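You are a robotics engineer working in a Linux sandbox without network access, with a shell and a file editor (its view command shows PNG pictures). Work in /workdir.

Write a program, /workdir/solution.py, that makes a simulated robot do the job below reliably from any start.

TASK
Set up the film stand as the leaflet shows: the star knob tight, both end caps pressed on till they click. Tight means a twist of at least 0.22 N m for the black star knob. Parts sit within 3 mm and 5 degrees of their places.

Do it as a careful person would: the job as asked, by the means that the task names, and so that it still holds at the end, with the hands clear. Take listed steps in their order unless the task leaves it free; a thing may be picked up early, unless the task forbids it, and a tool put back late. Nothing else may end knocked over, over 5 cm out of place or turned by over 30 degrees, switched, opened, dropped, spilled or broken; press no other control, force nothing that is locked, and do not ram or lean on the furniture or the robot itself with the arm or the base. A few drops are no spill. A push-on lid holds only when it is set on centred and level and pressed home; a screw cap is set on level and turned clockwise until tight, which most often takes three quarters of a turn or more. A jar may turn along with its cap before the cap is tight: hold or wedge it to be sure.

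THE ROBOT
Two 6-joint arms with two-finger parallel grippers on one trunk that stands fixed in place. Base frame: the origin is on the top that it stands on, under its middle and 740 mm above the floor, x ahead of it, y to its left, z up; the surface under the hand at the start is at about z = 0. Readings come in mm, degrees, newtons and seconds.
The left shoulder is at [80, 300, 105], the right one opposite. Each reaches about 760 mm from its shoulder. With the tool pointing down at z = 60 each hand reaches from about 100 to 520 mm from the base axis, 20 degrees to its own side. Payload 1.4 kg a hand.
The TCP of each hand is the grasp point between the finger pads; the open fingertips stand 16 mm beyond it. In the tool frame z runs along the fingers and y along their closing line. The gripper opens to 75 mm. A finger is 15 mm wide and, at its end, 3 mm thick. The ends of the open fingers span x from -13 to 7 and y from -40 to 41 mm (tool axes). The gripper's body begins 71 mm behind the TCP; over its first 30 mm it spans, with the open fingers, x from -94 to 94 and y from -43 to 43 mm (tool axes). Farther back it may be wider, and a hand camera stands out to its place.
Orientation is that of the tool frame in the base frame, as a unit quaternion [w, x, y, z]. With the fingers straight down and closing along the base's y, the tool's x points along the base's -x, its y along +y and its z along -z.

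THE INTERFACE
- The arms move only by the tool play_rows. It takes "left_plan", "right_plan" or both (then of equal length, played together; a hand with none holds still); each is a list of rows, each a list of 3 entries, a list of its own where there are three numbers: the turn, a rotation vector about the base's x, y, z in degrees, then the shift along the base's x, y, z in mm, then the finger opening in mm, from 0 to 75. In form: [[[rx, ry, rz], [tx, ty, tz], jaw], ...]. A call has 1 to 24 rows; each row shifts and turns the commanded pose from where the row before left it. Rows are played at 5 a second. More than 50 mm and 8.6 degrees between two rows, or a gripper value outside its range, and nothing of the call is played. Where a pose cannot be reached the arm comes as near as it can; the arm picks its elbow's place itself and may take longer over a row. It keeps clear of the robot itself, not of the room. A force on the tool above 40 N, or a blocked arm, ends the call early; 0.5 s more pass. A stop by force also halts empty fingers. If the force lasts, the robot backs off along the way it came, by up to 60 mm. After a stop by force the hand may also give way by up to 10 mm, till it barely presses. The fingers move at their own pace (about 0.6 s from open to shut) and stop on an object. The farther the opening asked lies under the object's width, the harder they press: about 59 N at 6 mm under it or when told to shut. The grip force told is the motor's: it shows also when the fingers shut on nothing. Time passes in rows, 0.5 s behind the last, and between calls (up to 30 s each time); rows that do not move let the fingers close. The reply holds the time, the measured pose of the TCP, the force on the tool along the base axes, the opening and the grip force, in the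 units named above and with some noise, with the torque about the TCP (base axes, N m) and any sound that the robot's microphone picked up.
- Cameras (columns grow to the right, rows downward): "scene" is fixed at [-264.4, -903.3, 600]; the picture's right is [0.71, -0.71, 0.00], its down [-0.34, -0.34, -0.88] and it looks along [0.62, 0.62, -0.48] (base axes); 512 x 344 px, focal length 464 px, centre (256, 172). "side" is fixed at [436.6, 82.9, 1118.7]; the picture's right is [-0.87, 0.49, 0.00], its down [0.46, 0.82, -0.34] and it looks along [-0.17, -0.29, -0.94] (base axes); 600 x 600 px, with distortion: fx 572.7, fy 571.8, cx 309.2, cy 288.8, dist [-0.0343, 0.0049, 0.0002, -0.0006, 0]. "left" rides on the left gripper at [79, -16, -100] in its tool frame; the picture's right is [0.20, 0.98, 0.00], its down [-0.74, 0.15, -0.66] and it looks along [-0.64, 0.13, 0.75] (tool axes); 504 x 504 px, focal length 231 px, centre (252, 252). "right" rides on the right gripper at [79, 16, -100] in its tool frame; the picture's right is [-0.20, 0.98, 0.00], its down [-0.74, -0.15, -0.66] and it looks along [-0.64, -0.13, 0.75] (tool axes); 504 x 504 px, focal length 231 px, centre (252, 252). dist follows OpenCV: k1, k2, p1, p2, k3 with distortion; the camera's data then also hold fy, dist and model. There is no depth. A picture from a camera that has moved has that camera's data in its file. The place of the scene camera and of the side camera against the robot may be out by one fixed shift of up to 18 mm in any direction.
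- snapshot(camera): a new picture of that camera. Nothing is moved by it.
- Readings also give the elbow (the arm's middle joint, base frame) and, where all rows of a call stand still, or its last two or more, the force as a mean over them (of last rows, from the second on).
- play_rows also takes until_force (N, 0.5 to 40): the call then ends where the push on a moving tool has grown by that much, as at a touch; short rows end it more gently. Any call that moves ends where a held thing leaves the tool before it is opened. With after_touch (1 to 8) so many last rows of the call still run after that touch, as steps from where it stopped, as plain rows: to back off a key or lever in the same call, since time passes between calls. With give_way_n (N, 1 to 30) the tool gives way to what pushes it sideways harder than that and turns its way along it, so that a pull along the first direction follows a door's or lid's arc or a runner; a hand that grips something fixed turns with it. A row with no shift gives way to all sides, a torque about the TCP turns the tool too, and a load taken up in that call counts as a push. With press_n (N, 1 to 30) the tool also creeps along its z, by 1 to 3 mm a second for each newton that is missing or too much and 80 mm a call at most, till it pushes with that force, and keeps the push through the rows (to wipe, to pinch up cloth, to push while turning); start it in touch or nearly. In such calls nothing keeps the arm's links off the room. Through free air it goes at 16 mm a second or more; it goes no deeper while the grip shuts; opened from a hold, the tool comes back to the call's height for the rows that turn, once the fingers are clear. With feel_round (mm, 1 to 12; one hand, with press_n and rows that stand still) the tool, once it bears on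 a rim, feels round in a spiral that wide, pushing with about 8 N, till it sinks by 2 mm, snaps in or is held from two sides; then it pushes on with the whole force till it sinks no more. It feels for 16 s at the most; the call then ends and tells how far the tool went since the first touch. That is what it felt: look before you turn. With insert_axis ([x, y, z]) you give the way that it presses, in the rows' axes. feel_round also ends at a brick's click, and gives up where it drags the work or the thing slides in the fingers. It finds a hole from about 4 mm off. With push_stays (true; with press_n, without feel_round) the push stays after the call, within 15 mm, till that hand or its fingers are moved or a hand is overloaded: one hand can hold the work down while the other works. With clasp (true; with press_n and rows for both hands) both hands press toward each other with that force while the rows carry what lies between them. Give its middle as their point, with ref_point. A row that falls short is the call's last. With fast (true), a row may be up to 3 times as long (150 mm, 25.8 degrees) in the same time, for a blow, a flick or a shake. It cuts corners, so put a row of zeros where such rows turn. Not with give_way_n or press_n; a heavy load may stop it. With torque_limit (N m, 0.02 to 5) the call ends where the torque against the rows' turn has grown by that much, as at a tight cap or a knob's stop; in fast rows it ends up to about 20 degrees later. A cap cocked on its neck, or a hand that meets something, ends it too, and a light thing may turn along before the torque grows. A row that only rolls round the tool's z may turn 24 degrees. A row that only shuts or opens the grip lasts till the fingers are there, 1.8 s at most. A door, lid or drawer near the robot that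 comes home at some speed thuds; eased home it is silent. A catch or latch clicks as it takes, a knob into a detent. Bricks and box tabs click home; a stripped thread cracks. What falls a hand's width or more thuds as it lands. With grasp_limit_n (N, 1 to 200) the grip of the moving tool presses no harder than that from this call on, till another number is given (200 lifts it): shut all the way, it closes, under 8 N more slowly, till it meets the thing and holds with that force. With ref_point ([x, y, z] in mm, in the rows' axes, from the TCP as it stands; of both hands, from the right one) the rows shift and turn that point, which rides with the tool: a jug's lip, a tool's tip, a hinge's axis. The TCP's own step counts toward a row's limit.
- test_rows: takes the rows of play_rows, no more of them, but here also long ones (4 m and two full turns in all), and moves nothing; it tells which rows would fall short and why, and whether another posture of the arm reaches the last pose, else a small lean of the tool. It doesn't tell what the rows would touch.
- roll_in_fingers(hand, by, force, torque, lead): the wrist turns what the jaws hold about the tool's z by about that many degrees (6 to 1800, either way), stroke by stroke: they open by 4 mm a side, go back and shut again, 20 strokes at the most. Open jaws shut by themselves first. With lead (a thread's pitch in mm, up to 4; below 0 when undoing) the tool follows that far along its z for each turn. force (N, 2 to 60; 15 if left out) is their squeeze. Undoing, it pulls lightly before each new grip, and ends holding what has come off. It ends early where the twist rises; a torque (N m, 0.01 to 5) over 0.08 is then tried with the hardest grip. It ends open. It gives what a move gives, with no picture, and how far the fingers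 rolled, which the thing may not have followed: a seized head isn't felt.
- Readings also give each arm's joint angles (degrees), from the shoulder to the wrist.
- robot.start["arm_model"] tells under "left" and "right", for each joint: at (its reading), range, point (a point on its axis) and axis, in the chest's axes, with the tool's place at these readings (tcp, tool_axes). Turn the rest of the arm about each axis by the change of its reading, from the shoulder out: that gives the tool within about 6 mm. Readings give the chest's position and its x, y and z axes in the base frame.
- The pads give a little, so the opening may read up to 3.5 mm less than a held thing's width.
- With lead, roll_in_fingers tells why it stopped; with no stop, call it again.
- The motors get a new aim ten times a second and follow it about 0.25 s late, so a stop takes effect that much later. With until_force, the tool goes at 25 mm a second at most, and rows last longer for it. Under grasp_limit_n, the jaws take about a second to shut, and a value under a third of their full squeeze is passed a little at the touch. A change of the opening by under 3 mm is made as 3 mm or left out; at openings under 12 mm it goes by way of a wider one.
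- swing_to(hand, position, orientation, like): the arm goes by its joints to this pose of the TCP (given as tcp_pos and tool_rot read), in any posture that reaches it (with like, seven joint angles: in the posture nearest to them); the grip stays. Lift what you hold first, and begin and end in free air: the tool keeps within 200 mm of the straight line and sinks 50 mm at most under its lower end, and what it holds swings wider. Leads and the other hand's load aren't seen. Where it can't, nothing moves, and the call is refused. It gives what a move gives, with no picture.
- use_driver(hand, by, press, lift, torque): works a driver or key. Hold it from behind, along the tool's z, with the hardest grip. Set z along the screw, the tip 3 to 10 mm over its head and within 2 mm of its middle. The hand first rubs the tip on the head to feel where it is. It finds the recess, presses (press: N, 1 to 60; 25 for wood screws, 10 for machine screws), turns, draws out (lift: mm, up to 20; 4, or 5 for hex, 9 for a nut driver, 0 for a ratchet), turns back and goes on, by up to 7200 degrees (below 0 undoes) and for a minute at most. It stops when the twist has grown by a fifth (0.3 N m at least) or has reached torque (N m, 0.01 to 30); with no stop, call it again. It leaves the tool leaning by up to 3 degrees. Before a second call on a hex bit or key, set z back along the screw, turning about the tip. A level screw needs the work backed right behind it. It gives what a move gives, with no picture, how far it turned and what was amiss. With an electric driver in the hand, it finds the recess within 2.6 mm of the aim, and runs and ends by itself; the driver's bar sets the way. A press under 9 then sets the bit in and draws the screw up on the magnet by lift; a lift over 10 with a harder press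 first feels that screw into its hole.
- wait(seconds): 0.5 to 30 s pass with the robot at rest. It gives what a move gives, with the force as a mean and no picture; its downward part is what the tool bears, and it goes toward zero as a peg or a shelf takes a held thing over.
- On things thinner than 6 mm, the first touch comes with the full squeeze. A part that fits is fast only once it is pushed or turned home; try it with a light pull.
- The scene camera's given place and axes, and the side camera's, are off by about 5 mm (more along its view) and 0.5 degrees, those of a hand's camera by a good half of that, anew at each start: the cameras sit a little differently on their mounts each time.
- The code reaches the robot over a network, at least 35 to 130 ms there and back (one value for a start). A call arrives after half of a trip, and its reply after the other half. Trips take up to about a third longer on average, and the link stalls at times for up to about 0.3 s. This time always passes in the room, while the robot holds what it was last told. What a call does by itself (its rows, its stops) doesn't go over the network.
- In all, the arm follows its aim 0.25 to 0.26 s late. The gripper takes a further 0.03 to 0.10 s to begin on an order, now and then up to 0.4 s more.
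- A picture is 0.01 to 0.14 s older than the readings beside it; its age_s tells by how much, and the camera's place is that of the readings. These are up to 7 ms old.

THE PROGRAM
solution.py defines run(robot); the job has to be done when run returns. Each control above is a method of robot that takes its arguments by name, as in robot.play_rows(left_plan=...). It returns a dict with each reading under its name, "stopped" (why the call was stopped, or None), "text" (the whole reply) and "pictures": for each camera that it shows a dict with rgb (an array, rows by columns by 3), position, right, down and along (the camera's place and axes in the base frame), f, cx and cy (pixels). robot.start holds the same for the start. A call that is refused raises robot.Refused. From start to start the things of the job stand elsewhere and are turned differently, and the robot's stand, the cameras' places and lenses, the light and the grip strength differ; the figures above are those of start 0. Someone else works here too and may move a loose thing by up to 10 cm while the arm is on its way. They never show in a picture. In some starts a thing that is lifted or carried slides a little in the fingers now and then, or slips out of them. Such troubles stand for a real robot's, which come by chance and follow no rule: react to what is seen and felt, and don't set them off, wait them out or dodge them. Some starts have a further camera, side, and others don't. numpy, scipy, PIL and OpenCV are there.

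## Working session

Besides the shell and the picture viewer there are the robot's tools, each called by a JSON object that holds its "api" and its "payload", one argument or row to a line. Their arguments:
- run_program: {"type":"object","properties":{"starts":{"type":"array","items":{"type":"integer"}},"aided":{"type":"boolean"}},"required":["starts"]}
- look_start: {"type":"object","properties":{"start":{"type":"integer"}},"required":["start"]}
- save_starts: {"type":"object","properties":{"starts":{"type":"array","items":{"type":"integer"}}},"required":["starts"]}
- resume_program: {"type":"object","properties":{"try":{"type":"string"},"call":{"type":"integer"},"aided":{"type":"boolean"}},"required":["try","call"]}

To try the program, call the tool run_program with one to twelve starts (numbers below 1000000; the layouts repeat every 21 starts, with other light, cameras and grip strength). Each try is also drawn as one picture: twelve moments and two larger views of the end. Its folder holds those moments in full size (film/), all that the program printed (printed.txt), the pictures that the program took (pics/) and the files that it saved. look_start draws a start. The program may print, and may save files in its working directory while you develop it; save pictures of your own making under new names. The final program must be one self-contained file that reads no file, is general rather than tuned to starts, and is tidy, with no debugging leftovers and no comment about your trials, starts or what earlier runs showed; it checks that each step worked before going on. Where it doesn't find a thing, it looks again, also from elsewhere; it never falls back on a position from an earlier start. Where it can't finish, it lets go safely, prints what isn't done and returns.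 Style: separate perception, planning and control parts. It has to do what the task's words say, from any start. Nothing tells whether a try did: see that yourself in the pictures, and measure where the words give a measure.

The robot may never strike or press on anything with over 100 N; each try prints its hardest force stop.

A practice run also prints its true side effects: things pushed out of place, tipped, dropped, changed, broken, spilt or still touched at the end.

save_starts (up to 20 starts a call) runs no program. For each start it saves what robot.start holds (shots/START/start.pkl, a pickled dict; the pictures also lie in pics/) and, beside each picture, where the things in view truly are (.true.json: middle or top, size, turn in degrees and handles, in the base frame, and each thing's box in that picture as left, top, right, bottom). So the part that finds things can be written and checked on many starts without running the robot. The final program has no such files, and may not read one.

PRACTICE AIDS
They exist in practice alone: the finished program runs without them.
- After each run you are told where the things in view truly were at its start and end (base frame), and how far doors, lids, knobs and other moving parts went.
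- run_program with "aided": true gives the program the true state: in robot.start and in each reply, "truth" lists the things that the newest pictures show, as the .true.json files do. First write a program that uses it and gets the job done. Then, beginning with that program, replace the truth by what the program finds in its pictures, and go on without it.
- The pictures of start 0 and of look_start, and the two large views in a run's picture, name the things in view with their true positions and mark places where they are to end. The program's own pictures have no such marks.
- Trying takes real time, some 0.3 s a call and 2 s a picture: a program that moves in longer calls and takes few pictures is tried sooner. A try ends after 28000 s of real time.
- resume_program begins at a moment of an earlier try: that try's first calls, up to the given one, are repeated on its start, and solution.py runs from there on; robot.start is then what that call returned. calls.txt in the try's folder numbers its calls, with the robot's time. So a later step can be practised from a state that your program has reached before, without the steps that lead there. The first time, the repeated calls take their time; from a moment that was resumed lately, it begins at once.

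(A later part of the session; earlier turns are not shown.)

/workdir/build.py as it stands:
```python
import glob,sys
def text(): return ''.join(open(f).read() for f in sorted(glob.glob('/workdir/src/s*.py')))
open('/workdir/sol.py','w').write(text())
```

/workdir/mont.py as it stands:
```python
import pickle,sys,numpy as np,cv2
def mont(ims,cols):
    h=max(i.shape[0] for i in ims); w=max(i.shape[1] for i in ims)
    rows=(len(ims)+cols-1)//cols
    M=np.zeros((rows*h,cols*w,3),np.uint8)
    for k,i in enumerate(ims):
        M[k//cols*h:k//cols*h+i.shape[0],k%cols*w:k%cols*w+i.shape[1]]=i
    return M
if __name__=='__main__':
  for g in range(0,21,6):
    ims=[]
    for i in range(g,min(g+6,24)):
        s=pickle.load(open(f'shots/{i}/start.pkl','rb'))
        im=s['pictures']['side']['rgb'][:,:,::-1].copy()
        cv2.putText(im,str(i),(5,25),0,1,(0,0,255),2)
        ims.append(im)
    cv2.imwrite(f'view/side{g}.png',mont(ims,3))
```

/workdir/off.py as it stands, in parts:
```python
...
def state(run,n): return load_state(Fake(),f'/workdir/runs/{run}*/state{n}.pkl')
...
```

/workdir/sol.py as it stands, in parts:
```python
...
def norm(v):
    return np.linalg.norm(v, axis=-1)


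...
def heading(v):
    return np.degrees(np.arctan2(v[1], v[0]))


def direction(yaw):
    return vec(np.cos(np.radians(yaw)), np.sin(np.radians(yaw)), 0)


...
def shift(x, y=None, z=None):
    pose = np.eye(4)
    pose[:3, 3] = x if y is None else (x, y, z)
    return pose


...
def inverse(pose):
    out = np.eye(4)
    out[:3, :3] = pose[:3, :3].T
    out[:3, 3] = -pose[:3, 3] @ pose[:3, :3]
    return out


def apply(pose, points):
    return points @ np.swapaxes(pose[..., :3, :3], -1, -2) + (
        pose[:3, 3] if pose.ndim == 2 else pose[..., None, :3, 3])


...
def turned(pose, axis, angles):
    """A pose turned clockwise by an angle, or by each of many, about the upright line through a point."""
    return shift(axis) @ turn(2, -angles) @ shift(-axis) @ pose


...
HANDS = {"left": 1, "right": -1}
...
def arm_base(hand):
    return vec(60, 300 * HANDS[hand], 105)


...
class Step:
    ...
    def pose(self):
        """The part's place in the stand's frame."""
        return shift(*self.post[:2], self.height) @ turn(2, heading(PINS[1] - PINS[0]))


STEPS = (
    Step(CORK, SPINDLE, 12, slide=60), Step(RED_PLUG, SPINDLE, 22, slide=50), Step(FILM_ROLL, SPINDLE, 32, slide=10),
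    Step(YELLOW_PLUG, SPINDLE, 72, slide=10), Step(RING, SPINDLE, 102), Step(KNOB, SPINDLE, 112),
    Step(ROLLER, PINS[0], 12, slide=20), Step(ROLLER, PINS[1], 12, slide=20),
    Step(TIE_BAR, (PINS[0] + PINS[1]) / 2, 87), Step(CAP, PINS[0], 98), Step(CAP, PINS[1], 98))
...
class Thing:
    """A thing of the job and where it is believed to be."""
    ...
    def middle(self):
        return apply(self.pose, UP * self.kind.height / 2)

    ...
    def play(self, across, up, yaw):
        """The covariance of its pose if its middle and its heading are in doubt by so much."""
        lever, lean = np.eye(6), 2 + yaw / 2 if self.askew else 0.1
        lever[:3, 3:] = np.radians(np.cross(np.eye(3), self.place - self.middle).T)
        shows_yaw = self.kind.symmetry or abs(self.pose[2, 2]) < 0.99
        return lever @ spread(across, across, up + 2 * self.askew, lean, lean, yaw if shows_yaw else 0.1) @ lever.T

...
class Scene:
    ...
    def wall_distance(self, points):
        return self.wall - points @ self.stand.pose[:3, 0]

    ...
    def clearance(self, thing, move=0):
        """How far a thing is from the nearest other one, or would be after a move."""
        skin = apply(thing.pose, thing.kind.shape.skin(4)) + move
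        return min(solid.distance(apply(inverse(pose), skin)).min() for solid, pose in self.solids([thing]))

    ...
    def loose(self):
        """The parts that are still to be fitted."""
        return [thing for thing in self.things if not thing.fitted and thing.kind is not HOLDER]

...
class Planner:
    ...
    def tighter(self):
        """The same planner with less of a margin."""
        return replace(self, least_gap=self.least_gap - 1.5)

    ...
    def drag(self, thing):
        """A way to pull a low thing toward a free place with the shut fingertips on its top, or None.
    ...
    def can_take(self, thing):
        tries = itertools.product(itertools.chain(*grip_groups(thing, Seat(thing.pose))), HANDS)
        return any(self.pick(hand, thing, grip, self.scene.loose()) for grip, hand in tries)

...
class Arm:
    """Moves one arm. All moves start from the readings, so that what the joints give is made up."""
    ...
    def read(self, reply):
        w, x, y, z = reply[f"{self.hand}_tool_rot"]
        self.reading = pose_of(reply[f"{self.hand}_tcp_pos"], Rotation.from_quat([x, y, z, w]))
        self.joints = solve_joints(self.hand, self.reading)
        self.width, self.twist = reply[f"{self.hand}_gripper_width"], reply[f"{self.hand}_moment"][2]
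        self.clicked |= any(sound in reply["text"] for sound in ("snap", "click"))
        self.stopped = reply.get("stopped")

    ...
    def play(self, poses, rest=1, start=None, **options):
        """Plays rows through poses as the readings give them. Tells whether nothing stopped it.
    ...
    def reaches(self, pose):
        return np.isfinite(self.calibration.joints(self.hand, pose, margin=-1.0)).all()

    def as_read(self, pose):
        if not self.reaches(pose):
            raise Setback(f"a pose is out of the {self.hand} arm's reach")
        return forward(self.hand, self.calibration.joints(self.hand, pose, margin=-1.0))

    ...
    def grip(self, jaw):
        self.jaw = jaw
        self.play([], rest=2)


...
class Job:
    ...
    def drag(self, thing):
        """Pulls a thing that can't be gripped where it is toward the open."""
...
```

```bash
cd /workdir; cat src/s4_scene.py | sed -n 1,438p
```

```text
# ======================================================================================
# Perception: calibration and the state of the table
# ======================================================================================

class Calibration:
    """A Kalman filter over the errors of both arms and the poses of some things.

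    An arm's errors are six joint offsets, a nudge of the whole arm and a nudge of its camera. The whole arm is
    nudged about where the tool is in the home posture, and the joint offsets do not shift the tool there.
    """

    HOME = vec(0, 25, 72, 83, 0, 0)
    USUAL_ERRORS = vec(0, 1.1, -0.6, 1, 0, 0, 0, 0, 0, 0, -1.1, 0, 0, 0, 0, 0, 0, 0)
    ARM_ERRORS = spread(0.8, 0.4, 0.7, 2.5, 1.7, 2, 2, 2.5, 2.5, 0.25, 0.25, 0.1, 2.3, 2.3, 2.3, 0.25, 0.25, 0.25)
    PICTURE_ERRORS = spread(0.06, 0.08, *[0.06] * 4, 0.1, 0.1, 0.1, 0, 0, 0, 0.1, 0.1, 0.1, 0.03, 0.03, 0.03)
    SHAPE_ERRORS = spread(0.2, 0.2, 0.2, 0.15, 0.15, 0.15)

    def __init__(self):
        self.errors = {hand: self.USUAL_ERRORS.copy() for hand in HANDS}
        self.things = []
        self.cov = block_diag(self.ARM_ERRORS, self.ARM_ERRORS)

    def offset(self, hand, errors):
        read, true = forward(hand, [self.HOME, self.HOME + errors[:6]])[:, :3, 3]
        return nudge(shift(read), errors[6:12]) @ shift(-true)

    def links(self, hand, joints, extra=0):
        """Where the arm's links truly are at these readings. The upper arm stays on its base."""
        errors = self.errors[hand] + extra
        offset, (upper, *others) = self.offset(hand, errors), link_poses(hand, joints + errors[:6])
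        return [upper] + [offset @ link for link in others]

    def tool(self, hand, joints):
        return self.links(hand, joints)[3]

    def joints(self, hand, poses, margin=2.0):
        """The readings at which the tool truly has these poses; NaN where out of reach."""
        errors = self.errors[hand]
        joints = solve_joints(hand, inverse(self.offset(hand, errors)) @ poses) - errors[:6]
        return within_limits(hand, joints, margin)

    def camera(self, picture, extra=0):
        mount = nudge(CAMERA_MOUNT[picture.hand], (self.errors[picture.hand] + extra)[12:])
        return self.links(picture.hand, picture.joints, extra)[3] @ mount

    def span(self, owner):
        if owner in HANDS:
            return slice(0, 18) if owner == "left" else slice(18, 36)
        first = 36 + 6 * self.things.index(owner)
        return slice(first, first + 6)

    def track(self, thing, cov):
        """Starts to follow a thing from its present pose: the stand for good, a part in place of the last."""
        self.things = self.things[:1] + [thing]
        size = self.span(thing).start
        self.cov = block_diag(self.cov[:size, :size], cov)

    def slopes(self, picture, pose):
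        """How a pose seems to move in a picture with each of the arm's errors."""
        camera = self.camera(picture)
        return np.array([difference(camera @ inverse(self.camera(picture, step)) @ pose, pose)
                         for step in np.eye(18) * 0.01]).T * 100

    def doubt(self, picture, pose, thing=None, in_hand=False):
        """How a pose as seen in a picture depends on the filter's state, and its covariance."""
        slopes = self.slopes(picture, pose)
        if in_hand:
            slopes[:, :12] = 0
        rows = np.zeros((6, len(self.cov)))
        rows[:, self.span(picture.hand)] = slopes
        if thing:
            rows[:, self.span(thing)] = np.eye(6)
        return rows, rows @ self.cov @ rows.T + slopes @ self.PICTURE_ERRORS @ slopes.T + self.SHAPE_ERRORS

    def learn(self, rows, cov, pose, fit):
        """Takes in a fit that was made from the prior (pose, cov), unless it is far-fetched."""
        step, weights = difference(fit.pose, pose), np.linalg.inv(cov)
        if step @ weights @ step > 40:
            return False
        gain = self.cov @ rows.T @ weights
        change = gain @ step
        self.cov = self.cov - gain @ (cov - fit.cov) @ gain.T
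        for hand in HANDS:
            self.errors[hand] += change[self.span(hand)]
        for thing in self.things:
            thing.pose = nudge(thing.pose, change[self.span(thing)])
        return True


def table_tone(pictures):
    """The table's greenness and warmth in a camera: the commonest tone among the pale greens."""
    tones = np.vstack([picture.tones()[:220:4, ::4].reshape(-1, 3) for picture in pictures])
    tones = tones[tones[:, 0] > np.log(70), 1:]
    counts, greens, warms = np.histogram2d(*tones.T, [np.arange(0.08, 0.33, 0.01), np.arange(-0.25, 0.3, 0.02)])
    row, column = np.unravel_index(ndimage.uniform_filter(counts, 5, mode="constant").argmax(), counts.shape)
    tone = vec(greens[row], warms[column])
    for _ in range(3):
        near = tones[np.all(np.abs(tones - tone) < (0.03, 0.06), 1)]
        tone = np.median(near, 0) if len(near) else tone
    return tone


class Scene:
    """What is known of the table: the stand, the leaflet, the wall, the parts and the free room."""

    def __init__(self):
        self.calibration = Calibration()
        self.tones = {}
        self.stand = self.leaflet = self.wall = None
        self.things, self.traces, self.phantoms = [], [], []

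    def solids(self, without=(), also=()):
        """The convex bodies of all that stands on the table, each with its pose."""
        shapes = [(ROBOT_FEET, np.eye(4)), (LEAFLET_BULK, self.leaflet.pose)]
        shapes += [(t.kind.shape, t.pose) for t in (self.stand, *self.things, *also) if t not in without]
        return [(solid, pose) for shape, pose in shapes for solid in shape.solids]

    def view(self, picture, without=(), held=()):
        """A picture with all that may hide things in it; held things come as (kind, pose in the tool)."""
        tool, jaw = self.calibration.tool(picture.hand, picture.joints), round(picture.jaw)
        screens = [(fingers(jaw), tool, 1.2), (palm(jaw), tool, 2.0), (ROBOT_FEET, np.eye(4), 0.0)]
        screens += [(kind.shape, tool @ pose, 1.5) for kind, pose in held]
        if self.leaflet and self.leaflet not in without:
            screens.append((LEAFLET_BULK, self.leaflet.pose, 2.0))
        screens += [(thing.kind.shape, thing.pose, 1.0) for thing in [self.stand] + self.things
                    if thing and thing not in without]
        return View(picture, self.calibration.camera(picture), self.tones[picture.hand], screens)

    def calibrate_on_fingers(self, picture):
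        tool, jaw = self.calibration.tool(picture.hand, picture.joints), round(picture.jaw, 1)
        screens = [(palm(round(jaw)), tool, 2.0)]
        view = View(picture, self.calibration.camera(picture), self.tones[picture.hand], screens)
        rows, cov = self.calibration.doubt(picture, tool, in_hand=True)
        fit = fit_pose(view, fingers(jaw), "black", tool, cov)
        return fit.support > 0.5 and self.calibration.learn(rows, cov, tool, fit)

    def observe(self, picture, thing, held=()):
        """Refines a tracked thing and the calibration by a picture. Gives the fit if it is sound."""
        view = self.view(picture, without=[thing], held=held)
        if view.open_to(thing.inside).mean() < 0.1:
            return None
        rows, cov = self.calibration.doubt(picture, thing.pose, thing)
        fit = fit_pose(view, thing.kind.shape, thing.kind.colour, thing.pose, cov)
        if fit.support < 0.55 or fit.count < 25:
            return None
        seen = inverse(view.camera) @ fit.pose
        if not self.calibration.learn(rows, cov, thing.pose, fit):
            return None
        fit.pose = self.calibration.camera(picture) @ seen
        return fit

    def check(self, picture, thing, cov, height=0):
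        """Fits a thing near its believed pose, or a height above it; None if too little of it can be seen."""
        view, pose = self.view(picture, without=[thing]), raised(thing.pose, height)
        fit = fit_pose(view, thing.kind.shape, thing.kind.colour, pose, cov + self.calibration.doubt(picture, pose)[1])
        return fit if fit.count >= 20 and fit.share > 0.3 else None

    def see_on_post(self, picture, thing, depth):
        """The sound fits of a thing at its seat and at the top of its post, which is `depth` higher."""
        play = spread(0.6, 0.6, 4, 0.3, 0.3, 25 if thing.kind is KNOB else 0.5)
        fits = [self.check(picture, thing, play, height) for height in (0, depth)]
        return [fit for fit in fits if fit and fit.support > 0.55]

    def is_reversed(self, picture, cap):
        """Whether a cap's dark hole shows at the wrong end, or not at the right one. Its outline does not tell.

        Seen straight on, the hole's bottom is as bright as the closed end.
        """
        view = self.view(picture, without=[cap])
        slant = angle_between(apply(inverse(cap.pose), view.camera[:3, 3]), UP)
        rings = apply(cap.pose, np.array([circle(radius, CAP.height * (slant < 90)) for radius in (1.5, 6.3)]))
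        middle, edge = np.median(sample(picture.tones(), view.pixels(rings))[..., 0], 1)
        return view.open_to(rings[0]).all() and (slant < 60 if middle < edge - 0.65 else 120 < slant < 152)

    def review(self, picture, but=None):
        """Corrects the places of the loose things near the camera, and forgets those that are gone."""
        for thing in [t for t in self.things if not t.fitted and t is not but]:
            if self.range_to(picture, thing.middle) > 330:
                continue
            fit = self.check(picture, thing, thing.play(3, 0.7, 3))
            if fit and fit.share > 0.7 and fit.support > 0.65 and fit.quality > 0.3:
                thing.pose = fit.pose
                self.settle(thing)
            elif fit and fit.share > 0.7 and fit.support < 0.45 and fit.tint < 0.12:
                self.lose(thing, thing.place)

    def lose(self, thing, where):
        """Notes that a thing's place is no longer known, and where to look for it first."""
        self.things = [other for other in self.things if other is not thing]
        self.traces.append(where)

    def see_load(self, picture, kind, pose):
        """Finds a held thing near its believed pose in the tool, or farther off if it has clearly slid or tilted."""
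        view, tool = self.view(picture), self.calibration.tool(picture.hand, picture.joints)
        axes, pose = block_diag(tool[:3, :3], tool[:3, :3]), tool @ pose
        doubt = self.calibration.doubt(picture, pose, in_hand=True)[1]
        firm = spread(1.5, 0.3, 1.5, 0.4, 1.5, 0.4)
        loose = spread(5, 0.5, 5, 1, 8, 6 if kind.symmetry else 1)
        fits = [fit_pose(view, kind.shape, kind.colour, pose, axes @ firm @ axes.T + doubt)]
        fits += [fit_pose(view, kind.shape, kind.colour, raised(pose, -slide), axes @ loose @ axes.T + doubt)
                 for slide in np.arange(0, 0.6 * kind.height, 12)]
        fit = max(fits, key=lambda fit: fit.support + 0.1 * (fit is fits[0])
                  - angle_between(fit.pose[:3, 2], pose[:3, 2]) / 70)
        return fit if fit.support > 0.5 else None

    def sight(self, picture, points, without=()):
        """How well a picture shows each point, from 0 to 1."""
        view = self.view(picture, without)
        return view.open_to(points) * np.minimum(1, (280 / norm(points - view.camera[:3, 3])) ** 2)

    def find_stand(self, pictures):
        """Tries each patch of blue as the stand, and calibrates both arms on the best."""
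        best = Fit(None, None)
        for picture in pictures:
            view = self.view(picture)
            labels = cv2.connectedComponents(cv2.erode(view.mask("blue"), None).astype(np.uint8))[1]
            for label in np.flatnonzero(np.bincount(labels.ravel())[1:] > 1200) + 1:
                points = view.ground(np.argwhere(labels == label)[::5, ::-1].astype(float), 11)
                middle, sides, yaw = cv2.minAreaRect(points[:, :2].astype(np.float32))
                if not (90 < min(sides) < 170 and 170 < max(sides) < 290 and norm(vec(*middle)) < 750):
                    continue
                for half_turn in (0, 180):
                    pose = shift(*middle, 0) @ turn(2, yaw + half_turn + 90 * (sides[0] > sides[1]))
                    cov = self.calibration.doubt(picture, pose)[1] + spread(8, 8, 1, 0.1, 0.1, 3)
                    fit = fit_pose(view, STAND.shape, "blue", pose, cov)
                    if fit.quality * fit.share > best.quality * best.share:
                        best, best_picture = fit, picture
        if best.quality * best.share < 0.45:
            return False
        self.stand = Thing(STAND, shift(*best.pose[:2, 3], 0) @ turn(2, heading(best.pose[:, 0])))
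        self.calibration.track(self.stand, spread(15, 15, 0.2, 0.05, 0.05, 3))
        for picture in sorted(pictures, key=lambda p: (p is not best_picture, self.range_to(p, self.stand.place))):
            if self.view(picture, [self.stand]).open_to(apply(self.stand.pose, STAND.shape.corners[:8])).mean() > 0.45:
                self.observe(picture, self.stand)
        return True

    def range_to(self, picture, point):
        return norm(self.calibration.camera(picture)[:3, 3] - point)

    def find_leaflet(self, pictures):
        """The leaflet stands behind the stand; its paper must fill the board in all pictures."""
        views = [self.view(picture) for picture in pictures]
        spans = np.linspace(-0.98, 0.98, 12), np.linspace(0.02, 0.98, 9)
        board = np.array([(210 * u, -96 + 139 * v, 265 * v) for u in spans[0] for v in spans[1]])
        fringe = np.array([(u, -96 + 139 * v, 265 * v) for u in (-228, 228) for v in spans[1]]
                          + [(210 * u, y, z) for u in spans[0] for y, z in ((-112, 0), (52, 280))])

        def agreement(poses):
            total = 0
            for view in views:
                paper = cv2.morphologyEx(view.mask("paper"), cv2.MORPH_CLOSE, np.ones((9, 9)))[:260] * 2 - 1
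                paper = cv2.copyMakeBorder(paper[1:, 1:], 1, 1, 1, 1, cv2.BORDER_CONSTANT)
                total = total + sample(paper, view.pixels(apply(poses, board))).mean(1)
                total = total - 0.5 * sample(np.maximum(paper, 0), view.pixels(apply(poses, fringe))).mean(1)
            return total

        pose, random = self.stand.pose @ shift(260, 0, 0) @ turn(2, -90), np.random.default_rng(0)
        for scatter in (60, 25, 10, 4):
            poses = np.array([nudge(pose, step * scatter * vec(1, 1, 0, 0, 0, 0.15))
                              for step in random.standard_normal((500, 6))] + [pose])
            pose = poses[agreement(poses).argmax()]
        fits = [fit_pose(view, LEAFLET.shape, "paper", pose, spread(6, 6, 1, 0.3, 0.3, 1.5)) for view in views]
        fits = [fit for fit in fits if fit.quality > 0.35 and fit.share > 0.4]
        step = np.median([difference(fit.pose, pose) for fit in fits] or np.zeros((1, 6)), 0)
        self.leaflet = Thing(LEAFLET, nudge(pose, step * vec(1, 1, 0, 0, 0, 1)))

    def near_table(self, points):
        """Within the arms' reach, clear of their feet and this side of the wall."""
        reach = np.min([norm((points - arm_base(hand))[..., :2]) for hand in HANDS], 0)
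        return (reach > 105) & (reach < 780) & (points[..., 0] > -120) & (self.wall_distance(points) > 10)

    def wall_distance(self, points):
        return self.wall - points @ self.stand.pose[:3, 0]

    def floor_height(self, thing):
        """The height of what is under a thing's middle."""
        eye = vec(*thing.middle[:2], max(thing.bottom, 6) + 9)
        drops = [solid.entry(apply(inverse(pose), eye), -pose[2:3, :3], 0.6)[0] for solid, pose in self.solids([thing])]
        return eye[2] - min([eye[2]] + [drop for drop in drops if drop > 0])

    def clearance(self, thing, move=0):
        """How far a thing is from the nearest other one, or would be after a move."""
        skin = apply(thing.pose, thing.kind.shape.skin(4)) + move
        return min(solid.distance(apply(inverse(pose), skin)).min() for solid, pose in self.solids([thing]))

    def settle(self, thing):
        """Sets a thing's pose to the nearest in which it can rest, unless it leans or hangs on something."""
        pose = max(thing.ends, key=lambda end: end[2, 2])
        angle = min((rest for rest, _ in thing.kind.rests), key=lambda rest: abs(rest - thing.angle))
        floor, rest = self.floor_height(thing), thing.kind.resting(angle)
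        thing.askew = (abs(angle - thing.angle) > 5 or thing.bottom > floor + 12) and self.clearance(thing) < 6
        if not thing.askew:
            axis = 2 if angle % 180 else 0
            pose = shift(*thing.middle[:2], floor) @ turn(2, heading(pose[:, axis]) - heading(rest[:, axis])) @ rest
        thing.pose = pose

    def patches(self, view, kind):
        """The pixels of each patch of a kind's colour that is not yet accounted for."""
        pixels = np.argwhere(cv2.morphologyEx(view.mask(kind.colour), cv2.MORPH_OPEN, np.ones((2, 2)))[::2, ::2])
        pixels = pixels[:, ::-1] * 2.0
        points = view.ground(pixels, kind.height * 0.6)
        near = (norm(points - view.camera[:3, 3]) < 700) & self.near_table(points)
        pixels, points = pixels[near], points[near]
        keep = (self.view(view.picture, [self.stand]).open_to(points)
                & view.open_to(view.ground(pixels, 0.3 * kind.height + 13)))
        marks = np.zeros(view.picture.raw[::2, ::2].shape[:2], np.uint8)
        marks[tuple(pixels[keep, ::-1].astype(int).T // 2)] = 1
        count, labels = cv2.connectedComponents(marks)
        patches = [np.argwhere(labels == label)[:, ::-1] * 2.0 for label in range(1, count)]
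        return [patch for patch in patches if len(patch) >= 4]

    def lay(self, view, kind, patch, angle, level):
        """A thing that rests at an angle from upright, lengthwise along a patch seen at a share of its height."""
        rest, floor = kind.resting(angle), 0
        for _ in range(2):
            points = view.ground(patch, floor + 2 * level * Thing(kind, rest).middle[2])[:, :2]
            yaw = heading(np.linalg.svd(points - points.mean(0), full_matrices=False)[2][0])
            thing = Thing(kind, shift(*points.mean(0), floor) @ turn(2, yaw) @ rest)
            floor = self.floor_height(thing)
        return thing

    def guesses(self, view, kind, patch, angle, leaning):
        """Things at an angle from upright that might show as a patch.

        A patch that is too big may be several things, one that is too small just a thing's top.
        """
        whole = self.lay(view, kind, patch, angle, 0.57)
        outline = view.pixels(apply(whole.pose, kind.shape.corners)).astype(np.float32)
        ratio = 4 * len(patch) / max(1.0, cv2.contourArea(cv2.convexHull(outline)))
        if not (0.25 if angle else 0.12) < ratio < 8:
            return
        starts = patch[np.linspace(0, len(patch) - 1, round(ratio) if ratio > 1.7 else 1).astype(int)]
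        groups = vq(patch, kmeans(patch, starts)[0])[0]
        for group, level in itertools.product(np.unique(groups), [0.57] + [1] * (ratio < 0.7 and kind is ROLLER)):
            thing = self.lay(view, kind, patch[groups == group], angle, level)
            for yaw in range(0, 180 if kind.two_ended else 360, 45) if angle % 180 else [0]:
                yield Thing(kind, turned(thing.pose, thing.middle, yaw))
                if leaning and self.clearance(thing) < 12:
                    yield Thing(kind, turned(thing.pose, thing.middle, yaw), askew=True)

    def confirm(self, guess, views):
        """Follows a guess through the views, nearest first. Gives the thing, rated by its best views."""
        thing, kind, marks, weights = replace(guess), guess.kind, [0.0], [600.0 ** -2 / 4]
        cov = thing.play(3, 2, 4)
        for view in sorted(views, key=lambda v: norm(v.camera[:3, 3] - guess.place)):
            if len(marks) > 5 or view.open_to(thing.inside).mean() < 0.6:
                continue
            blur = self.calibration.doubt(view.picture, thing.pose)[1] * 0.3 + spread(1, 1, 0.5, 0.1, 0.1, 0.3)
            fit = fit_pose(view, kind.shape, kind.colour, thing.pose, cov + blur)
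            marks.append(fit.quality)
            weights.append(norm(view.camera[:3, 3] - guess.place) ** -2)
            if fit.quality > 0.5:
                gain = cov @ np.linalg.inv(cov + blur)
                thing.pose = nudge(thing.pose, gain @ difference(fit.pose, thing.pose))
                cov = cov - gain @ (cov + blur - fit.cov) @ gain.T
        if thing.askew:
            afloat = 3 + abs(self.clearance(thing)) + max(0, -thing.bottom)
        else:
            afloat = abs(thing.bottom - self.floor_height(thing))
        refuted = sum(other.kind is kind and norm(other.middle - thing.middle) < 30 for other in self.phantoms)
        thing.quality = np.average(marks, weights=weights) - 0.012 * afloat - 0.1 * refuted
        return thing

    def candidates(self, kind, fresh, views, fallen):
        found = []
        for view, (angle, _) in itertools.product(fresh, kind.rests if fallen else kind.rests[:1]):
            for patch in self.patches(view, kind):
                for guess in self.guesses(view, kind, patch, angle, fallen):
                    if not fallen and any(norm(t.middle - guess.middle) < 15 and t.quality > 0.65 for t in found):
                        continue
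                    doubt = 4 + 0.2 * max(kind.shape.radius, kind.height / 2)
                    fit = fit_pose(view, kind.shape, kind.colour, guess.pose, guess.play(doubt, 2.5, 20))
                    if fit.quality > 0.5 and fit.share > 0.5 and not any(
                            norm(difference(t.pose, fit.pose)) < 4 for t in found):
                        found.append(self.confirm(replace(guess, pose=fit.pose), views))
        return found

    def loose(self):
        """The parts that are still to be fitted."""
        return [thing for thing in self.things if not thing.fitted and thing.kind is not HOLDER]

    def missing(self):
        return [kind for kind in LOOSE_KINDS if sum(t.kind is kind for t in self.things) < kind.count]

    def find_parts(self, fresh, pictures=None, fallen=True):
        """Looks in the fresh pictures for all that is missing, and confirms it in all the pictures. Gives the finds.

        What is found first hides its pixels from a second round.
        """
        pictures, known = pictures or fresh, len(self.things)
        for least in (0.62, 0.5):
            views, before = [self.view(picture) for picture in pictures], len(self.things)
            if least > 0.5 or before > known:
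                found = [thing for kind in self.missing()
                         for thing in self.candidates(kind, views[-len(fresh):], views, fallen)]
            for thing in sorted(found, key=lambda t: -t.quality):
                if thing.quality < least or thing.kind not in self.missing() or any(map(thing.overlaps, self.things)):
                    continue
                if any(other.kind.colour == thing.kind.colour for other in self.things[before:]):
                    thing = self.confirm(thing, [self.view(picture) for picture in pictures])
                if thing.quality > least:
                    self.things.append(thing)
            for thing in self.things[known:]:
                self.settle(thing)
        return self.things[known:]

    def reconsider(self, thing, pictures):
        """Replaces a thing by what close pictures show at or near its place, if they show one of its kind."""
        self.things.remove(thing)
        views = [self.view(picture) for picture in pictures]
        found = [self.confirm(thing, views)] + self.candidates(thing.kind, views, views, fallen=True)
        found = [new for new in found if norm(new.middle - thing.middle) < 150 and new.quality > 0.56
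                 and not any(map(new.overlaps, self.things))]
        if not found:
            self.phantoms.append(thing)
            self.lose(thing, thing.place)
            return
        new = max(found, key=lambda new: new.quality)
        if new.kind is CAP and angle_between(new.pose[:3, 2], thing.pose[:3, 2]) > 120:
            new.pose = new.reversed  # a cap's outline can't overrule what is known of its open end
        self.things.append(new)
        self.settle(new)

    def map_table(self, pictures):
        """Notes where bare table is seen, and from that how far off the wall is."""
        self.cells = np.stack(np.meshgrid(np.arange(-150, 950, 5.0), np.arange(-900, 900, 5.0), [0.0],
                                          indexing="ij"), -1)[:, :, 0]
        self.bare = np.zeros(self.cells.shape[:2], bool)
        for picture in pictures:
            view = self.view(picture)
            seen = sample(cv2.erode(view.mask("table"), None), view.pixels(self.cells)) > 0.9
            seen &= (norm(self.cells - view.camera[:3, 3]) < 800) & picture.inside(view.pixels(self.cells))
            self.bare |= seen
        patches = ndimage.label(ndimage.binary_opening(self.bare, iterations=2))[0]
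        main = patches == np.bincount(patches[patches > 0]).argmax()
        self.wall = np.percentile(self.cells[main] @ self.stand.pose[:3, 0], 99.8)
```

```bash
cd /workdir; cat src/s6_control.py; cat all2.sh
```

```text
# ======================================================================================
# Control: moving one arm
# ======================================================================================

class Stuck(Exception):
    """The job can't be finished."""


class Setback(Exception):
    """A step did not go as planned; it may be tried again after a fresh look."""


def pose_of(position, rotation):
    pose = shift(vec(*position))
    pose[:3, :3] = rotation.as_matrix()
    return pose


def camera_of(data):
    return pose_of(data["position"], Rotation.from_matrix(np.array([data["right"], data["down"], data["along"]]).T))


class Arm:
    """Moves one arm. All moves start from the readings, so that what the joints give is made up."""

    def __init__(self, robot, hand, calibration):
        self.robot, self.hand, self.calibration = robot, hand, calibration
        self.load, self.clicked = None, False
        self.read(robot.start)
        self.jaw, self.lens = self.width, robot.start["pictures"][hand]
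        self.mount, self.cast = inverse(self.reading) @ camera_of(self.lens), colour_cast(self.lens["rgb"])

    def read(self, reply):
        w, x, y, z = reply[f"{self.hand}_tool_rot"]
        self.reading = pose_of(reply[f"{self.hand}_tcp_pos"], Rotation.from_quat([x, y, z, w]))
        self.joints = solve_joints(self.hand, self.reading)
        self.width, self.twist = reply[f"{self.hand}_gripper_width"], reply[f"{self.hand}_moment"][2]
        self.clicked |= any(sound in reply["text"] for sound in ("snap", "click"))
        self.stopped = reply.get("stopped")

    @property
    def tool(self):
        return self.calibration.tool(self.hand, self.joints)

    def picture(self, reply=None):
        data = (reply or self.robot.snapshot(camera=self.hand))["pictures"][self.hand]
        joints = solve_joints(self.hand, camera_of(data) @ inverse(self.mount))
        return Picture(self.hand, data, joints, self.width, self.cast)

    def blank_picture(self, joints):
        """Stands in for the picture that the camera would take in another posture."""
        return Picture(self.hand, self.lens, joints, self.width)

    def send(self, rows, **options):
        try:
            self.read(self.robot.play_rows(**{f"{self.hand}_plan": rows}, **options))
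        except self.robot.Refused as refusal:
            raise Setback(f"a move of the {self.hand} arm was refused ({refusal})") from refusal

    def play(self, poses, rest=1, start=None, **options):
        """Plays rows through poses as the readings give them. Tells whether nothing stopped it.

        A hand that is held by the work names its own start: what it gives way by must not be made up.
        The elbow is moved the more slowly the more it is stretched.
        """
        rows, still = [], [[0, 0, 0], [0, 0, 0], float(min(self.jaw, 75))]
        poses = np.array([self.reading if start is None else start] + poses)
        elbows = np.nan_to_num(solve_joints(self.hand, poses)[:, 2])
        for k in range(1, len(poses)):
            step, (least, most) = difference(poses[k], poses[k - 1]), sorted(elbows[k - 1:k + 1])
            parts = int(max(norm(step[:3]) / 49, norm(step[3:]) / 8.5, (most - least) / max(1.5, least / 5 - 4.8))) + 1
            rows += [[(step[3:] / parts).tolist(), (step[:3] / parts).tolist(), still[2]]] * parts
        rows += [still] * rest
        for first in range(0, len(rows), 24):
            self.send(rows[first:first + 24], **options)
            stopped = self.stopped
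            if self.load and self.width < self.load.width - 4:
                self.send([still] * 3)
                self.load.width = self.width
                if self.width < 5:
                    raise Setback(f"the {self.load.thing.kind.name} slipped out of the fingers")
            if stopped:
                return False
        return True

    def follow(self, postures):
        """Goes through free air from posture to posture, more slowly with a load. Backs off where it falls short."""
        poses, stride = [self.reading], 28.0 if self.load else 42.0
        for a, b in zip([self.joints] + postures, postures):
            line = forward(self.hand, np.linspace(a, b, 60))
            steps = np.abs([difference(after, before) for before, after in zip(line, line[1:])])
            length = np.r_[0, np.cumsum(np.maximum(norm(steps[:, :3]) / stride, norm(steps[:, 3:]) / 8))]
            shares = np.interp(np.linspace(0, length[-1], int(length[-1]) + 2), length, np.linspace(0, 1, 60))
            poses += list(forward(self.hand, a + np.r_[shares[1:], 1][:, None] * (b - a)))
        if not self.play(poses[1:], rest=0):
            raise Setback(f"the {self.hand} arm was stopped on its way")
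        if norm(self.reading[:3, 3] - poses[-1][:3, 3]) > 15:
            self.play([], rest=4)
        if norm(self.reading[:3, 3] - poses[-1][:3, 3]) > 20:
            reached = np.argmin([norm(difference(pose, self.reading)) for pose in poses])
            self.play(poses[:max(reached, 1)][:-4:-1])
            raise Setback(f"the {self.hand} arm fell short")

    def reaches(self, pose):
        return np.isfinite(self.calibration.joints(self.hand, pose, margin=-1.0)).all()

    def as_read(self, pose):
        if not self.reaches(pose):
            raise Setback(f"a pose is out of the {self.hand} arm's reach")
        return forward(self.hand, self.calibration.joints(self.hand, pose, margin=-1.0))

    def glide(self, pose, stride=15.0, **options):
        """Moves the tool straight to a true pose. Tells whether nothing stopped it."""
        step = difference(self.as_read(pose), self.reading)
        count = int(max(norm(step[:3]) / stride, norm(step[3:]) / 6)) + 1
        return self.play([nudge(self.reading, step * k / count) for k in range(1, count + 1)], **options)

    def home_in(self, pose, **options):
        """Glides to a true pose, making up for the joints' friction too. Gives how far off the tool ends."""
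        for _ in range(3):
            free, miss = self.glide(pose, **options), norm(difference(self.tool, pose)[:3])
            if miss < 3 or not free:
                break
        return miss

    def leave(self, away, **options):
        """Shifts the tool by a vector, or by as much of it as the arm can."""
        poses = [shift(share * away) @ self.tool for share in np.linspace(1, 0.05, 20)]
        pose = next(filter(self.reaches, poses), None)
        if pose is not None:
            self.glide(pose, **options)

    def trace(self, poses, **options):
        """Moves the tool through true poses. Tells whether nothing stopped it."""
        return self.play([self.as_read(pose) for pose in poses], **options)

    def press(self, force, **options):
        self.play([], rest=8, press_n=force, insert_axis=[0, 0, -1], **options)

    def grip(self, jaw):
        self.jaw = jaw
        self.play([], rest=2)
export OMP_NUM_THREADS=1 OPENBLAS_NUM_THREADS=1; python build.py; (python -W ignore $1 69 63 21 22 23 24 25 26 41 43 44 0 1 2 3 4 5 6 7 8 9 10 > o1 2>&1 & sleep 1; python -W ignore $1 67 81 45 47 50 52 55 56 61 65 71 11 12 13 14 15 16 17 18 19 20 >o2 2>&1; wait); cat o1 o2
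```

```bash
cd /workdir; cat > t76.py <<'EOF'
# Monte Carlo: next part moved by up to 100 mm -> is there a plan?
from off import *
import re,time,io
import __main__
_F=open('/dev/null','w')
runs=sys.argv[2:]; N=int(sys.argv[1])
for run in runs:
    log=open(glob.glob(f'runs/{run}*/log.txt')[0]).read()
    ns=[int(m[1]) for m in re.finditer(r"\[(\d+) \d+s\] STATE (survey|fitted)",log)]
    rng=np.random.default_rng(int(run[-3:]))
    for n in ns[:-1]:
        J,_=state(run,n); S=J.scene; k=sum(t.fitted for t in S.things); step=STEPS[k]
        ts=[t for t in S.loose() if t.kind is step.kind]
        if not ts: continue
        t=ts[0]; p0=t.pose.copy(); ok=0; tot=0
        for i in range(N):
            for _ in range(50):
                t.pose=shift(direction(rng.uniform(0,360))*rng.uniform(40,100))@turned(p0,Thing(t.kind,p0).middle,rng.uniform(-30,30))
                t.pose[2,3]-=t.bottom-max(0,t.kind.shape.corners[:,2].min()) if t.bottom>5 else 0
                if S.clearance(t)>12 and S.wall_distance(t.middle)>50 and t.middle[0]>20: break
            else: continue
            tot+=1
            if J.planner.tighter.can_take(t): ok+=1; continue
            d=J.planner.drag(t)
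            print('HARD',run,n,t.kind.name.split()[-2:],t.middle.round(),'yaw',round(heading(t.pose[:,0])),'leaf',apply(inverse(S.leaflet.pose),t.middle)[:2].round(),'clear',round(S.clearance(t)),'reach',round(min(norm((t.middle-arm_base(h))[:2]) for h in HANDS)),'drag' if d else 'NONE',flush=True)
        print('N',run,step.kind.name,ok,tot,flush=True)
EOF
export OMP_NUM_THREADS=1 OPENBLAS_NUM_THREADS=1; python build.py
A=""; for s in 600 601 602 603 604 605 606 607 608 609 610; do A="$A 061_start$s"; done
B="061_start611"; for s in 402 403 404 405 406 407 408 409 410; do B="$B 057_start$s"; done
(timeout 560 python -W ignore t76.py 6 $A > o1 2>&1 & sleep 2; timeout 555 python -W ignore t76.py 6 $B > o2 2>&1; wait); grep -h "^N" o1 o2 | awk '{a+=$(NF-1); b+=$NF} END {print a,b}'; grep -hv "^N" o1 o2 | cut -c1-170; grep -c "^N" o1 o2
```

```text
1320 1332
[57 0s] PLAN drag cork brake disc [144. 293.   5.] ('right', array([ 14., -48.,   0.]), 60)
HARD 061_start601 57 ['brake', 'disc'] [144. 293.   5.] yaw 82 leaf [  23. -457.] clear 16 reach 84 drag
[136 0s] PLAN drag steel pressure ring [727. 468.   5.] ('left', array([-46., -19.,   0.]), 60)
HARD 061_start603 136 ['pressure', 'ring'] [727. 468.   5.] yaw -140 leaf [-491. -217.] clear 265 reach 688 drag
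[89 0s] PLAN drag red core plug [ 140. -267.   15.] ('left', array([13., 48.,  0.]), 55)
HARD 061_start605 89 ['core', 'plug'] [ 140. -267.   15.] yaw 159 leaf [-148. -514.] clear 15 reach 86 drag
[359 0s] PLAN drag green end cap [ 785. -368.    8.] ('right', array([-40.,  29.,   0.]), 60)
HARD 061_start605 359 ['end', 'cap'] [ 785. -368.    8.] yaw -17 leaf [339. -79.] clear 115 reach 728 drag
[359 0s] PLAN drag green end cap [ 749. -381.    8.] ('right', array([-39.,  31.,   0.]), 60)
HARD 061_start605 359 ['end', 'cap'] [ 749. -381.    8.] yaw -13 leaf [ 326. -115.] clear 98 reach 693 drag
[87 0s] PLAN drag red core plug [795. 301.  15.] ('left', array([-49.,   7.,   0.]), 60)
HARD 061_start607 87 ['core', 'plug'] [795. 301.  15.] yaw 113 leaf [-354.  -98.] clear 117 reach 735 drag
[170 0s] PLAN drag black star knob [ 726. -323.   12.] ('right', array([-38.,  32.,   0.]), 55)
HARD 057_start402 170 ['star', 'knob'] [ 726. -323.   12.] yaw -1 leaf [ 307. -171.] clear 74 reach 666 drag
[319 0s] PLAN drag green end cap [ 133. -275.    8.] ('left', array([18., 46.,  0.]), 60)
HARD 057_start405 319 ['end', 'cap'] [ 133. -275.    8.] yaw 115 leaf [ -51. -499.] clear 27 reach 77 drag
[319 0s] PLAN drag green end cap [ 126. -292.    8.] ('left', array([18., 46.,  0.]), 60)
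HARD 057_start405 319 ['end', 'cap'] [ 126. -292.    8.] yaw 141 leaf [ -34. -507.] clear 20 reach 66 drag
[341 0s] PLAN drag green end cap [ 130. -339.    8.] ('right', array([16., 47.,  0.]), 60)
HARD 057_start405 341 ['end', 'cap'] [ 130. -339.    8.] yaw 118 leaf [  13. -506.] clear 24 reach 80 drag
[136 0s] PLAN drag steel pressure ring [753. 402.   5.] ('left', array([-37., -34.,   0.]), 60)
HARD 057_start407 136 ['pressure', 'ring'] [753. 402.   5.] yaw 178 leaf [-483. -187.] clear 257 reach 700 drag
[136 0s] PLAN drag steel pressure ring [772. 357.   5.] ('left', array([-40., -30.,   0.]), 60)
HARD 057_start407 136 ['pressure', 'ring'] [772. 357.   5.] yaw -160 leaf [-471. -139.] clear 245 reach 715 drag
o1:121
o2:101
```

```bash
cd /workdir; for d in runs/04[456]* runs/051* runs/05[789]* runs/06*; do n=$(cat $d/printed.txt 2>/dev/null | grep -c "Setback\|Can't"); if [ $n -gt 0 ]; then echo "${d:5} $(grep "Setback\|Can't" $d/printed.txt | sed 's/Setback: the //; s/ of the fingers//' | cut -c1-60 | uniq -c | tr -s ' ' | tr '\n' ';' | cut -c1-260)"; fi; done; ls -d runs/04[456]* runs/051* runs/05[789]* runs/06* | wc -l
```

```text
045_start147  1 red core plug is not where it was.;
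045_start149  1 black film roll can't be taken as planned.;
045_start150  1 black star knob can't be taken as planned.; 1 right arm fell short.;
045_start155  1 steel pressure ring can't be taken as planned.; 1 fingers did not get the black star knob.; 1 left arm has no free way.; 8 left arm fell short.; 1 Can't finish: the black star knob could not be fitted. Not f; 4 left arm fell short.;
045_start157  1 black film roll slipped out.; 1 white guide roller does not sit well in the fingers.;
046_start158  1 black star knob has slid in the fingers.;
046_start160  1 white guide roller does not sit well in the fingers.;
046_start161  1 steel pressure ring slipped out.;
046_start162  1 black star knob is not where it was.;
046_start163  1 black star knob is not where it was.;
046_start166  2 fingers did not get the red core plug.; 2 Setback: there is no way to bring the red core plug to its p; 1 Can't finish: the red core plug was not found. Not fitted: r;
046_start167  1 black film roll slipped out.;
051_start301  1 red core plug is not where it was.; 1 green end cap slipped out.;
051_start302  1 yellow core plug is not where it was.; 1 steel pressure ring can't be taken as planned.;
051_start303  1 green end cap slipped out.; 2 green end cap is not where it was.; 1 green end cap can't be taken as planned.; 1 green end cap is not where it was.;
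051_start304  1 cork brake disc is not where it was.; 1 white guide roller does not sit well in the fingers.;
051_start307  1 cork brake disc slipped out.;
051_start309  1 yellow core plug is not where it was.;
051_start310  1 tie bar slipped out.;
051_start311  1 yellow core plug is not where it was.;
057_start400  1 tie bar slipped out.;
057_start401  1 black film roll can't be taken as planned.; 1 fingers did not get the black film roll.; 1 black film roll can't be taken as planned.;
057_start402  1 red core plug is not where it was.; 1 black star knob can't be taken as planned.; 1 fingers did not get the white guide roller.;
057_start404  1 black film roll is not where it was.; 1 black film roll can't be taken as planned.; 1 fingers did not get the black film roll.; 1 Can't finish: the black film roll was not found. Not fitted:;
057_start407  1 steel pressure ring can't be taken as planned.;
057_start408  1 cork brake disc is not where it was.;
058_start404  1 black film roll is not where it was.;
058_start412  1 green end cap slipped out.; 1 green end cap lies the other way round.;
058_start413  1 red core plug is not where it was.;
058_start416  1 red core plug is not where it was.;
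058_start419  1 black film roll is not where it was.;
058_start421  1 steel pressure ring is not where it was.; 1 green end cap does not go on its post.;
059_start500  1 steel pressure ring is not where it was.;
059_start501  1 cork brake disc slipped out.; 1 white guide roller slipped out.;
059_start502  1 red core plug has slid in the fingers.; 1 steel pressure ring slipped out.; 1 black star knob slipped out.; 2 cap does not click.; 1 green end cap does not go on its post.;
059_start504  1 black film roll slipped out.;
059_start506  1 cork brake disc is not where it was.; 1 fingers did not get the black film roll.;
059_start507  1 black star knob can't be taken as planned.;
059_start509  1 black film roll is not where it was.; 2 Setback: there is no way to bring the black film roll to its; 1 Can't finish: the black film roll was not found. Not fitted:;
059_start510  1 white guide roller slipped out.;
059_start511  1 green end cap is not where it was.; 4 cap does not click.;
060_start502  4 cap does not click.;
060_start506  1 red core plug is not where it was.;
060_start511  3 cap does not click.;
061_start601  1 green end cap is not where it was.;
061_start603  1 steel pressure ring slipped out.;
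061_start611  1 black film roll can't be taken as planned.;
86
```

```bash
cd /workdir; cat runs/05[178]*/log.txt runs/06*/log.txt | grep ODD | sed -E "s/.* w [0-9.]+ //; s/[0-9]+(\.[0-9]+)?/N/g; s/(left|right) hand/H/g" | sort | uniq -c | sort -rn | head -20 | cut -c1-260; ls runs/061_start603; grep -n "" runs/061_start603/calls.txt | sed -n 296,306p | cut -c1-250
```

```text
    168 ["stopped in row N (H): the force on the tool changed by as much as was asked; the commanded pose now lies on the row's line, as far along as th"]
    101 ['heard: snap']
     78 ['stopped in row N (H): the torque grew by the amount asked; the commanded pose is now the measured one']
     62 ["stopped in row N (H): the force on the tool changed by as much as was asked; the commanded pose now lies on the row's line, as far along as t"]
      6 ['stopped in row N (H): the held thing left the tool; the commanded pose is now the measured one']
      5 ['the left tool went since the first touch: [-N, -N, -N]']
      3 ["H out of reach, approached as far as the arm can: row N (row N: the arm can't take that pose from this posture; short by N mm and N degre"]
      2 ['the left tool went since the first touch: [N, -N, -N]', 'stopped in row N (H): it sank and bears again, or is held from two sides; the commanded pose is now the measured one']
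      2 ['the left tool went since the first touch: [-N, -N, -N]', 'stopped in row N (H): it sank and bears again, or is held from two sides; the commanded pose is now the measured one']
      2 ["H out of reach, approached as far as the arm can: row N (row N: the arm would meet the robot's body; short by N mm and N degrees)"]
      1 ['the right tool went since the first touch: [N, -N, -N]', 'stopped in row N (H): it sank and bears again, or is held from two sides; the commanded pose is now the measured one']
      1 ['the left tool went since the first touch: [N, N, -N]']
      1 ['the left tool went since the first touch: [N, -N, N]']
      1 ['the left tool went since the first touch: [N, -N, -N]', 'heard: snap', 'stopped in row N (H): it sank and bears again, or is held from two sides; the commanded pose is now the measured one']
      1 ['heard: thud', 'stopped in row N (H): the held thing left the tool; the commanded pose is now the measured one']
      1 ['H out of reach, approached as far as the arm can: row N (row N: joint N at its end (N is at the shoulder); short by N mm and N degrees)']
      1 ["H out of reach, approached as far as the arm can: row N (row N: the arm can't take that pose from this posture; short by N mm and N degree"]
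b1.png
b10.png
b100.png
b11.png
b12.png
b13.png
b14.png
b15.png
b16.png
b17.png
b18.png
b19.png
b2.png
b20.png
b21.png
b22.png
b23.png
b24.png
b25.png
b26.png
b27.png
b28.png
b29.png
b3.png
b30.png
b31.png
b32.png
b33.png
b34.png
b35.png
b36.png
b37.png
b38.png
b39.png
b4.png
b40.png
b41.png
b42.png
b43.png
b44.png
b45.png
b46.png
b47.png
b48.png
b49.png
b5.png
b50.png
b51.png
b52.png
b53.png
b54.png
b55.png
b56.png
b57.png
b58.png
b59.png
b6.png
b60.png
b61.png
b62.png
b63.png
b64.png
b65.png
b66.png
b67.png
b68.png
b69.png
b7.png
b70.png
b71.png
b72.png
b73.png
b74.png
b75.png
b76.png
b77.png
b78.png
b79.png
b8.png
b80.png
b81.png
b82.png
b83.png
b84.png
b85.png
b86.png
b87.png
b88.png
b89.png
b9.png
b90.png
b91.png
b92.png
b93.png
b94.png
b95.png
b96.png
b97.png
b98.png
b99.png
calls.txt
film
film.png
log.txt
pics
pics.pkl
printed.txt
solution.py
state102.pkl
state115.pkl
state123.pkl
state136.pkl
state146.pkl
state148.pkl
state153.pkl
state161.pkl
state178.pkl
state187.pkl
state202.pkl
state305.pkl
state313.pkl
state326.pkl
state334.pkl
state347.pkl
state355.pkl
state368.pkl
state376.pkl
state390.pkl
state399.pkl
state422.pkl
state423.pkl
state52.pkl
state60.pkl
state73.pkl
state81.pkl
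state94.pkl
296:296 590.4 s play_rows
297:297 591.6 s play_rows
298:298 593.0 s play_rows
299:299 594.3 s play_rows
300:300 595.7 s play_rows
301:301 597.0 s play_rows
302:302 598.4 s play_rows
303:303 599.6 s play_rows
304:304 600.7 s play_rows
305:305 600.8 s snapshot
306:306 608.6 s play_rows
```

```bash
cd /workdir; tail -30 hooks.py; cat x1.py x2.py x3.py | head -60
```

```text
_wrap(Job, 'take', lambda J, r, w: save_state(J, 'taken ' + w.thing.kind.name))
_wrap(Job, 'recover', lambda J, r: save_state(J, 'recovered'))
_run = run
def run(robot):
    global _F
    _F = open('log.txt', 'w'); t = _t.time(); _PICS.clear(); _R['live'] = 1
    try: _run(_Robot(robot))
    except Exception: L(_tb.format_exc()); print(_tb.format_exc()[-150:])
    _pk.dump(_PICS, open('pics.pkl', 'wb')); import resource; L('real', round(_t.time() - t), 'cpu', round(_t.process_time()), 'MB', resource.getrusage(0).ru_maxrss // 1024); _F.close()
# ---- deliberate drops for testing the recovery
_rng = np.random.default_rng(1)
def inject(choose):
    """choose(kind) -> fraction of the carry at which to open the fingers, or None"""
    send, above = Arm.send, Job.carry
    def go_above(J, arm, option):
        _R['drop'] = choose(arm.load.thing.kind)
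        _R['goal'] = (shift(option.away) @ option.pose)[:3, 3]
        try: above(J, arm, option)
        finally: _R['drop'] = None
    def f(arm, rows, **o):
        if _R.get('drop') and arm.load:
            at = arm.tool[:3, 3] + np.cumsum([r[1] for r in rows], 0); near = np.flatnonzero(norm((at - _R['goal'])[:, :2]) < _R['drop'])
            if len(near):
                k = min(max(near[0] - 1, 0), 17); _R['drop'] = None; L('DROP', arm.load.thing.kind.name, at[k].round())
                rows = rows[:k] + [[a, b, min(75, arm.width + 22)] for a, b, _ in (rows[k:] + [[[0, 0, 0], [0, 0, 0], 0]] * 3)[:3]] + [[[0, 0, 0], [0, 0, 0], 0]] * 4
        send(arm, rows, **o)
    Arm.send, Job.carry = f, go_above
def true_of(kind, where):
    T = [t for t in _R.get('truth') or [] if t['name'] == kind.name]
    return min(T, key=lambda t: norm(np.subtract(t['centre'], where)[:2]), default=None)
_seen = {}
def _choose(kind):
    n = _seen[kind] = _seen.get(kind, 0) + 1
    if n in ((1, 3) if kind.count == 2 else (1,)) and _rng.random() < (0.9 if kind is CAP else 0.35):
        return float(_rng.choice([70, 110, 160, 900]))
_run0 = run
def run(robot):
    global _rng
    _seen.clear(); _rng = np.random.default_rng(int(abs(robot.start['left_tcp_pos'][0] * 1000 + robot.start['right_tcp_pos'][2] * 10)))
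    if not _R.get('injected'): inject(_choose); _R['injected'] = 1
    _run0(robot)

def run(robot):
    J = Job(robot); J.survey(); _R['v'] = 1
    J.insist(STEPS[0]); J.insist(STEPS[1]); J.withdraw()

def run(robot):
    go_on(robot, '/workdir/runs/053_start303/state478.pkl')
```

```bash
cd /workdir; cat > x4.py <<'EOF'

class _Done(Stuck): pass
_tighten = Job.tighten
def _measure(J, arm, step, seated):
    seen = []; read = Arm.read
    def spy(a, reply): read(a, reply); seen.append((a.twist, a.jaw, heading(a.reading[:, 0])))
    Arm.read = spy
    _tighten(J, arm, step, seated)
    print('free', np.round([t for t, jaw, _ in seen if jaw == 0][3:24:2], 2), 'last', np.round([t for t, _, _ in seen[-9:]], 2))
    n = len(seen); start = arm.tool; axis = (J.scene.stand.pose @ step.pose)[:3, 3]
    arc = [arm.as_read(p) for p in turned(start, axis, np.arange(0, 100, 4) * -1.0) if arm.reaches(p)]
    for before, after in zip(arc, arc[1:]): arm.play([after], rest=3, start=before)
    print(arm.hand, 'undo', np.round([t for t, _, _ in seen[n:]], 2))
    arm.load = None; arm.grip(64)
    raise _Done('measured')
Job.tighten = _measure
EOF
bash mk.sh x4.py; grep -n "def turned" -A8 src/s1_geometry.py
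```

```text
99:def turned(pose, axis, angles):
100-    """A pose turned clockwise by an angle, or by each of many, about the upright line through a point."""
101-    return shift(axis) @ turn(2, -angles) @ shift(-axis) @ pose
102-
103-
104-def spread(*sigmas):
105-    return np.diag(np.square(vec(*sigmas)))
106-
107-
```

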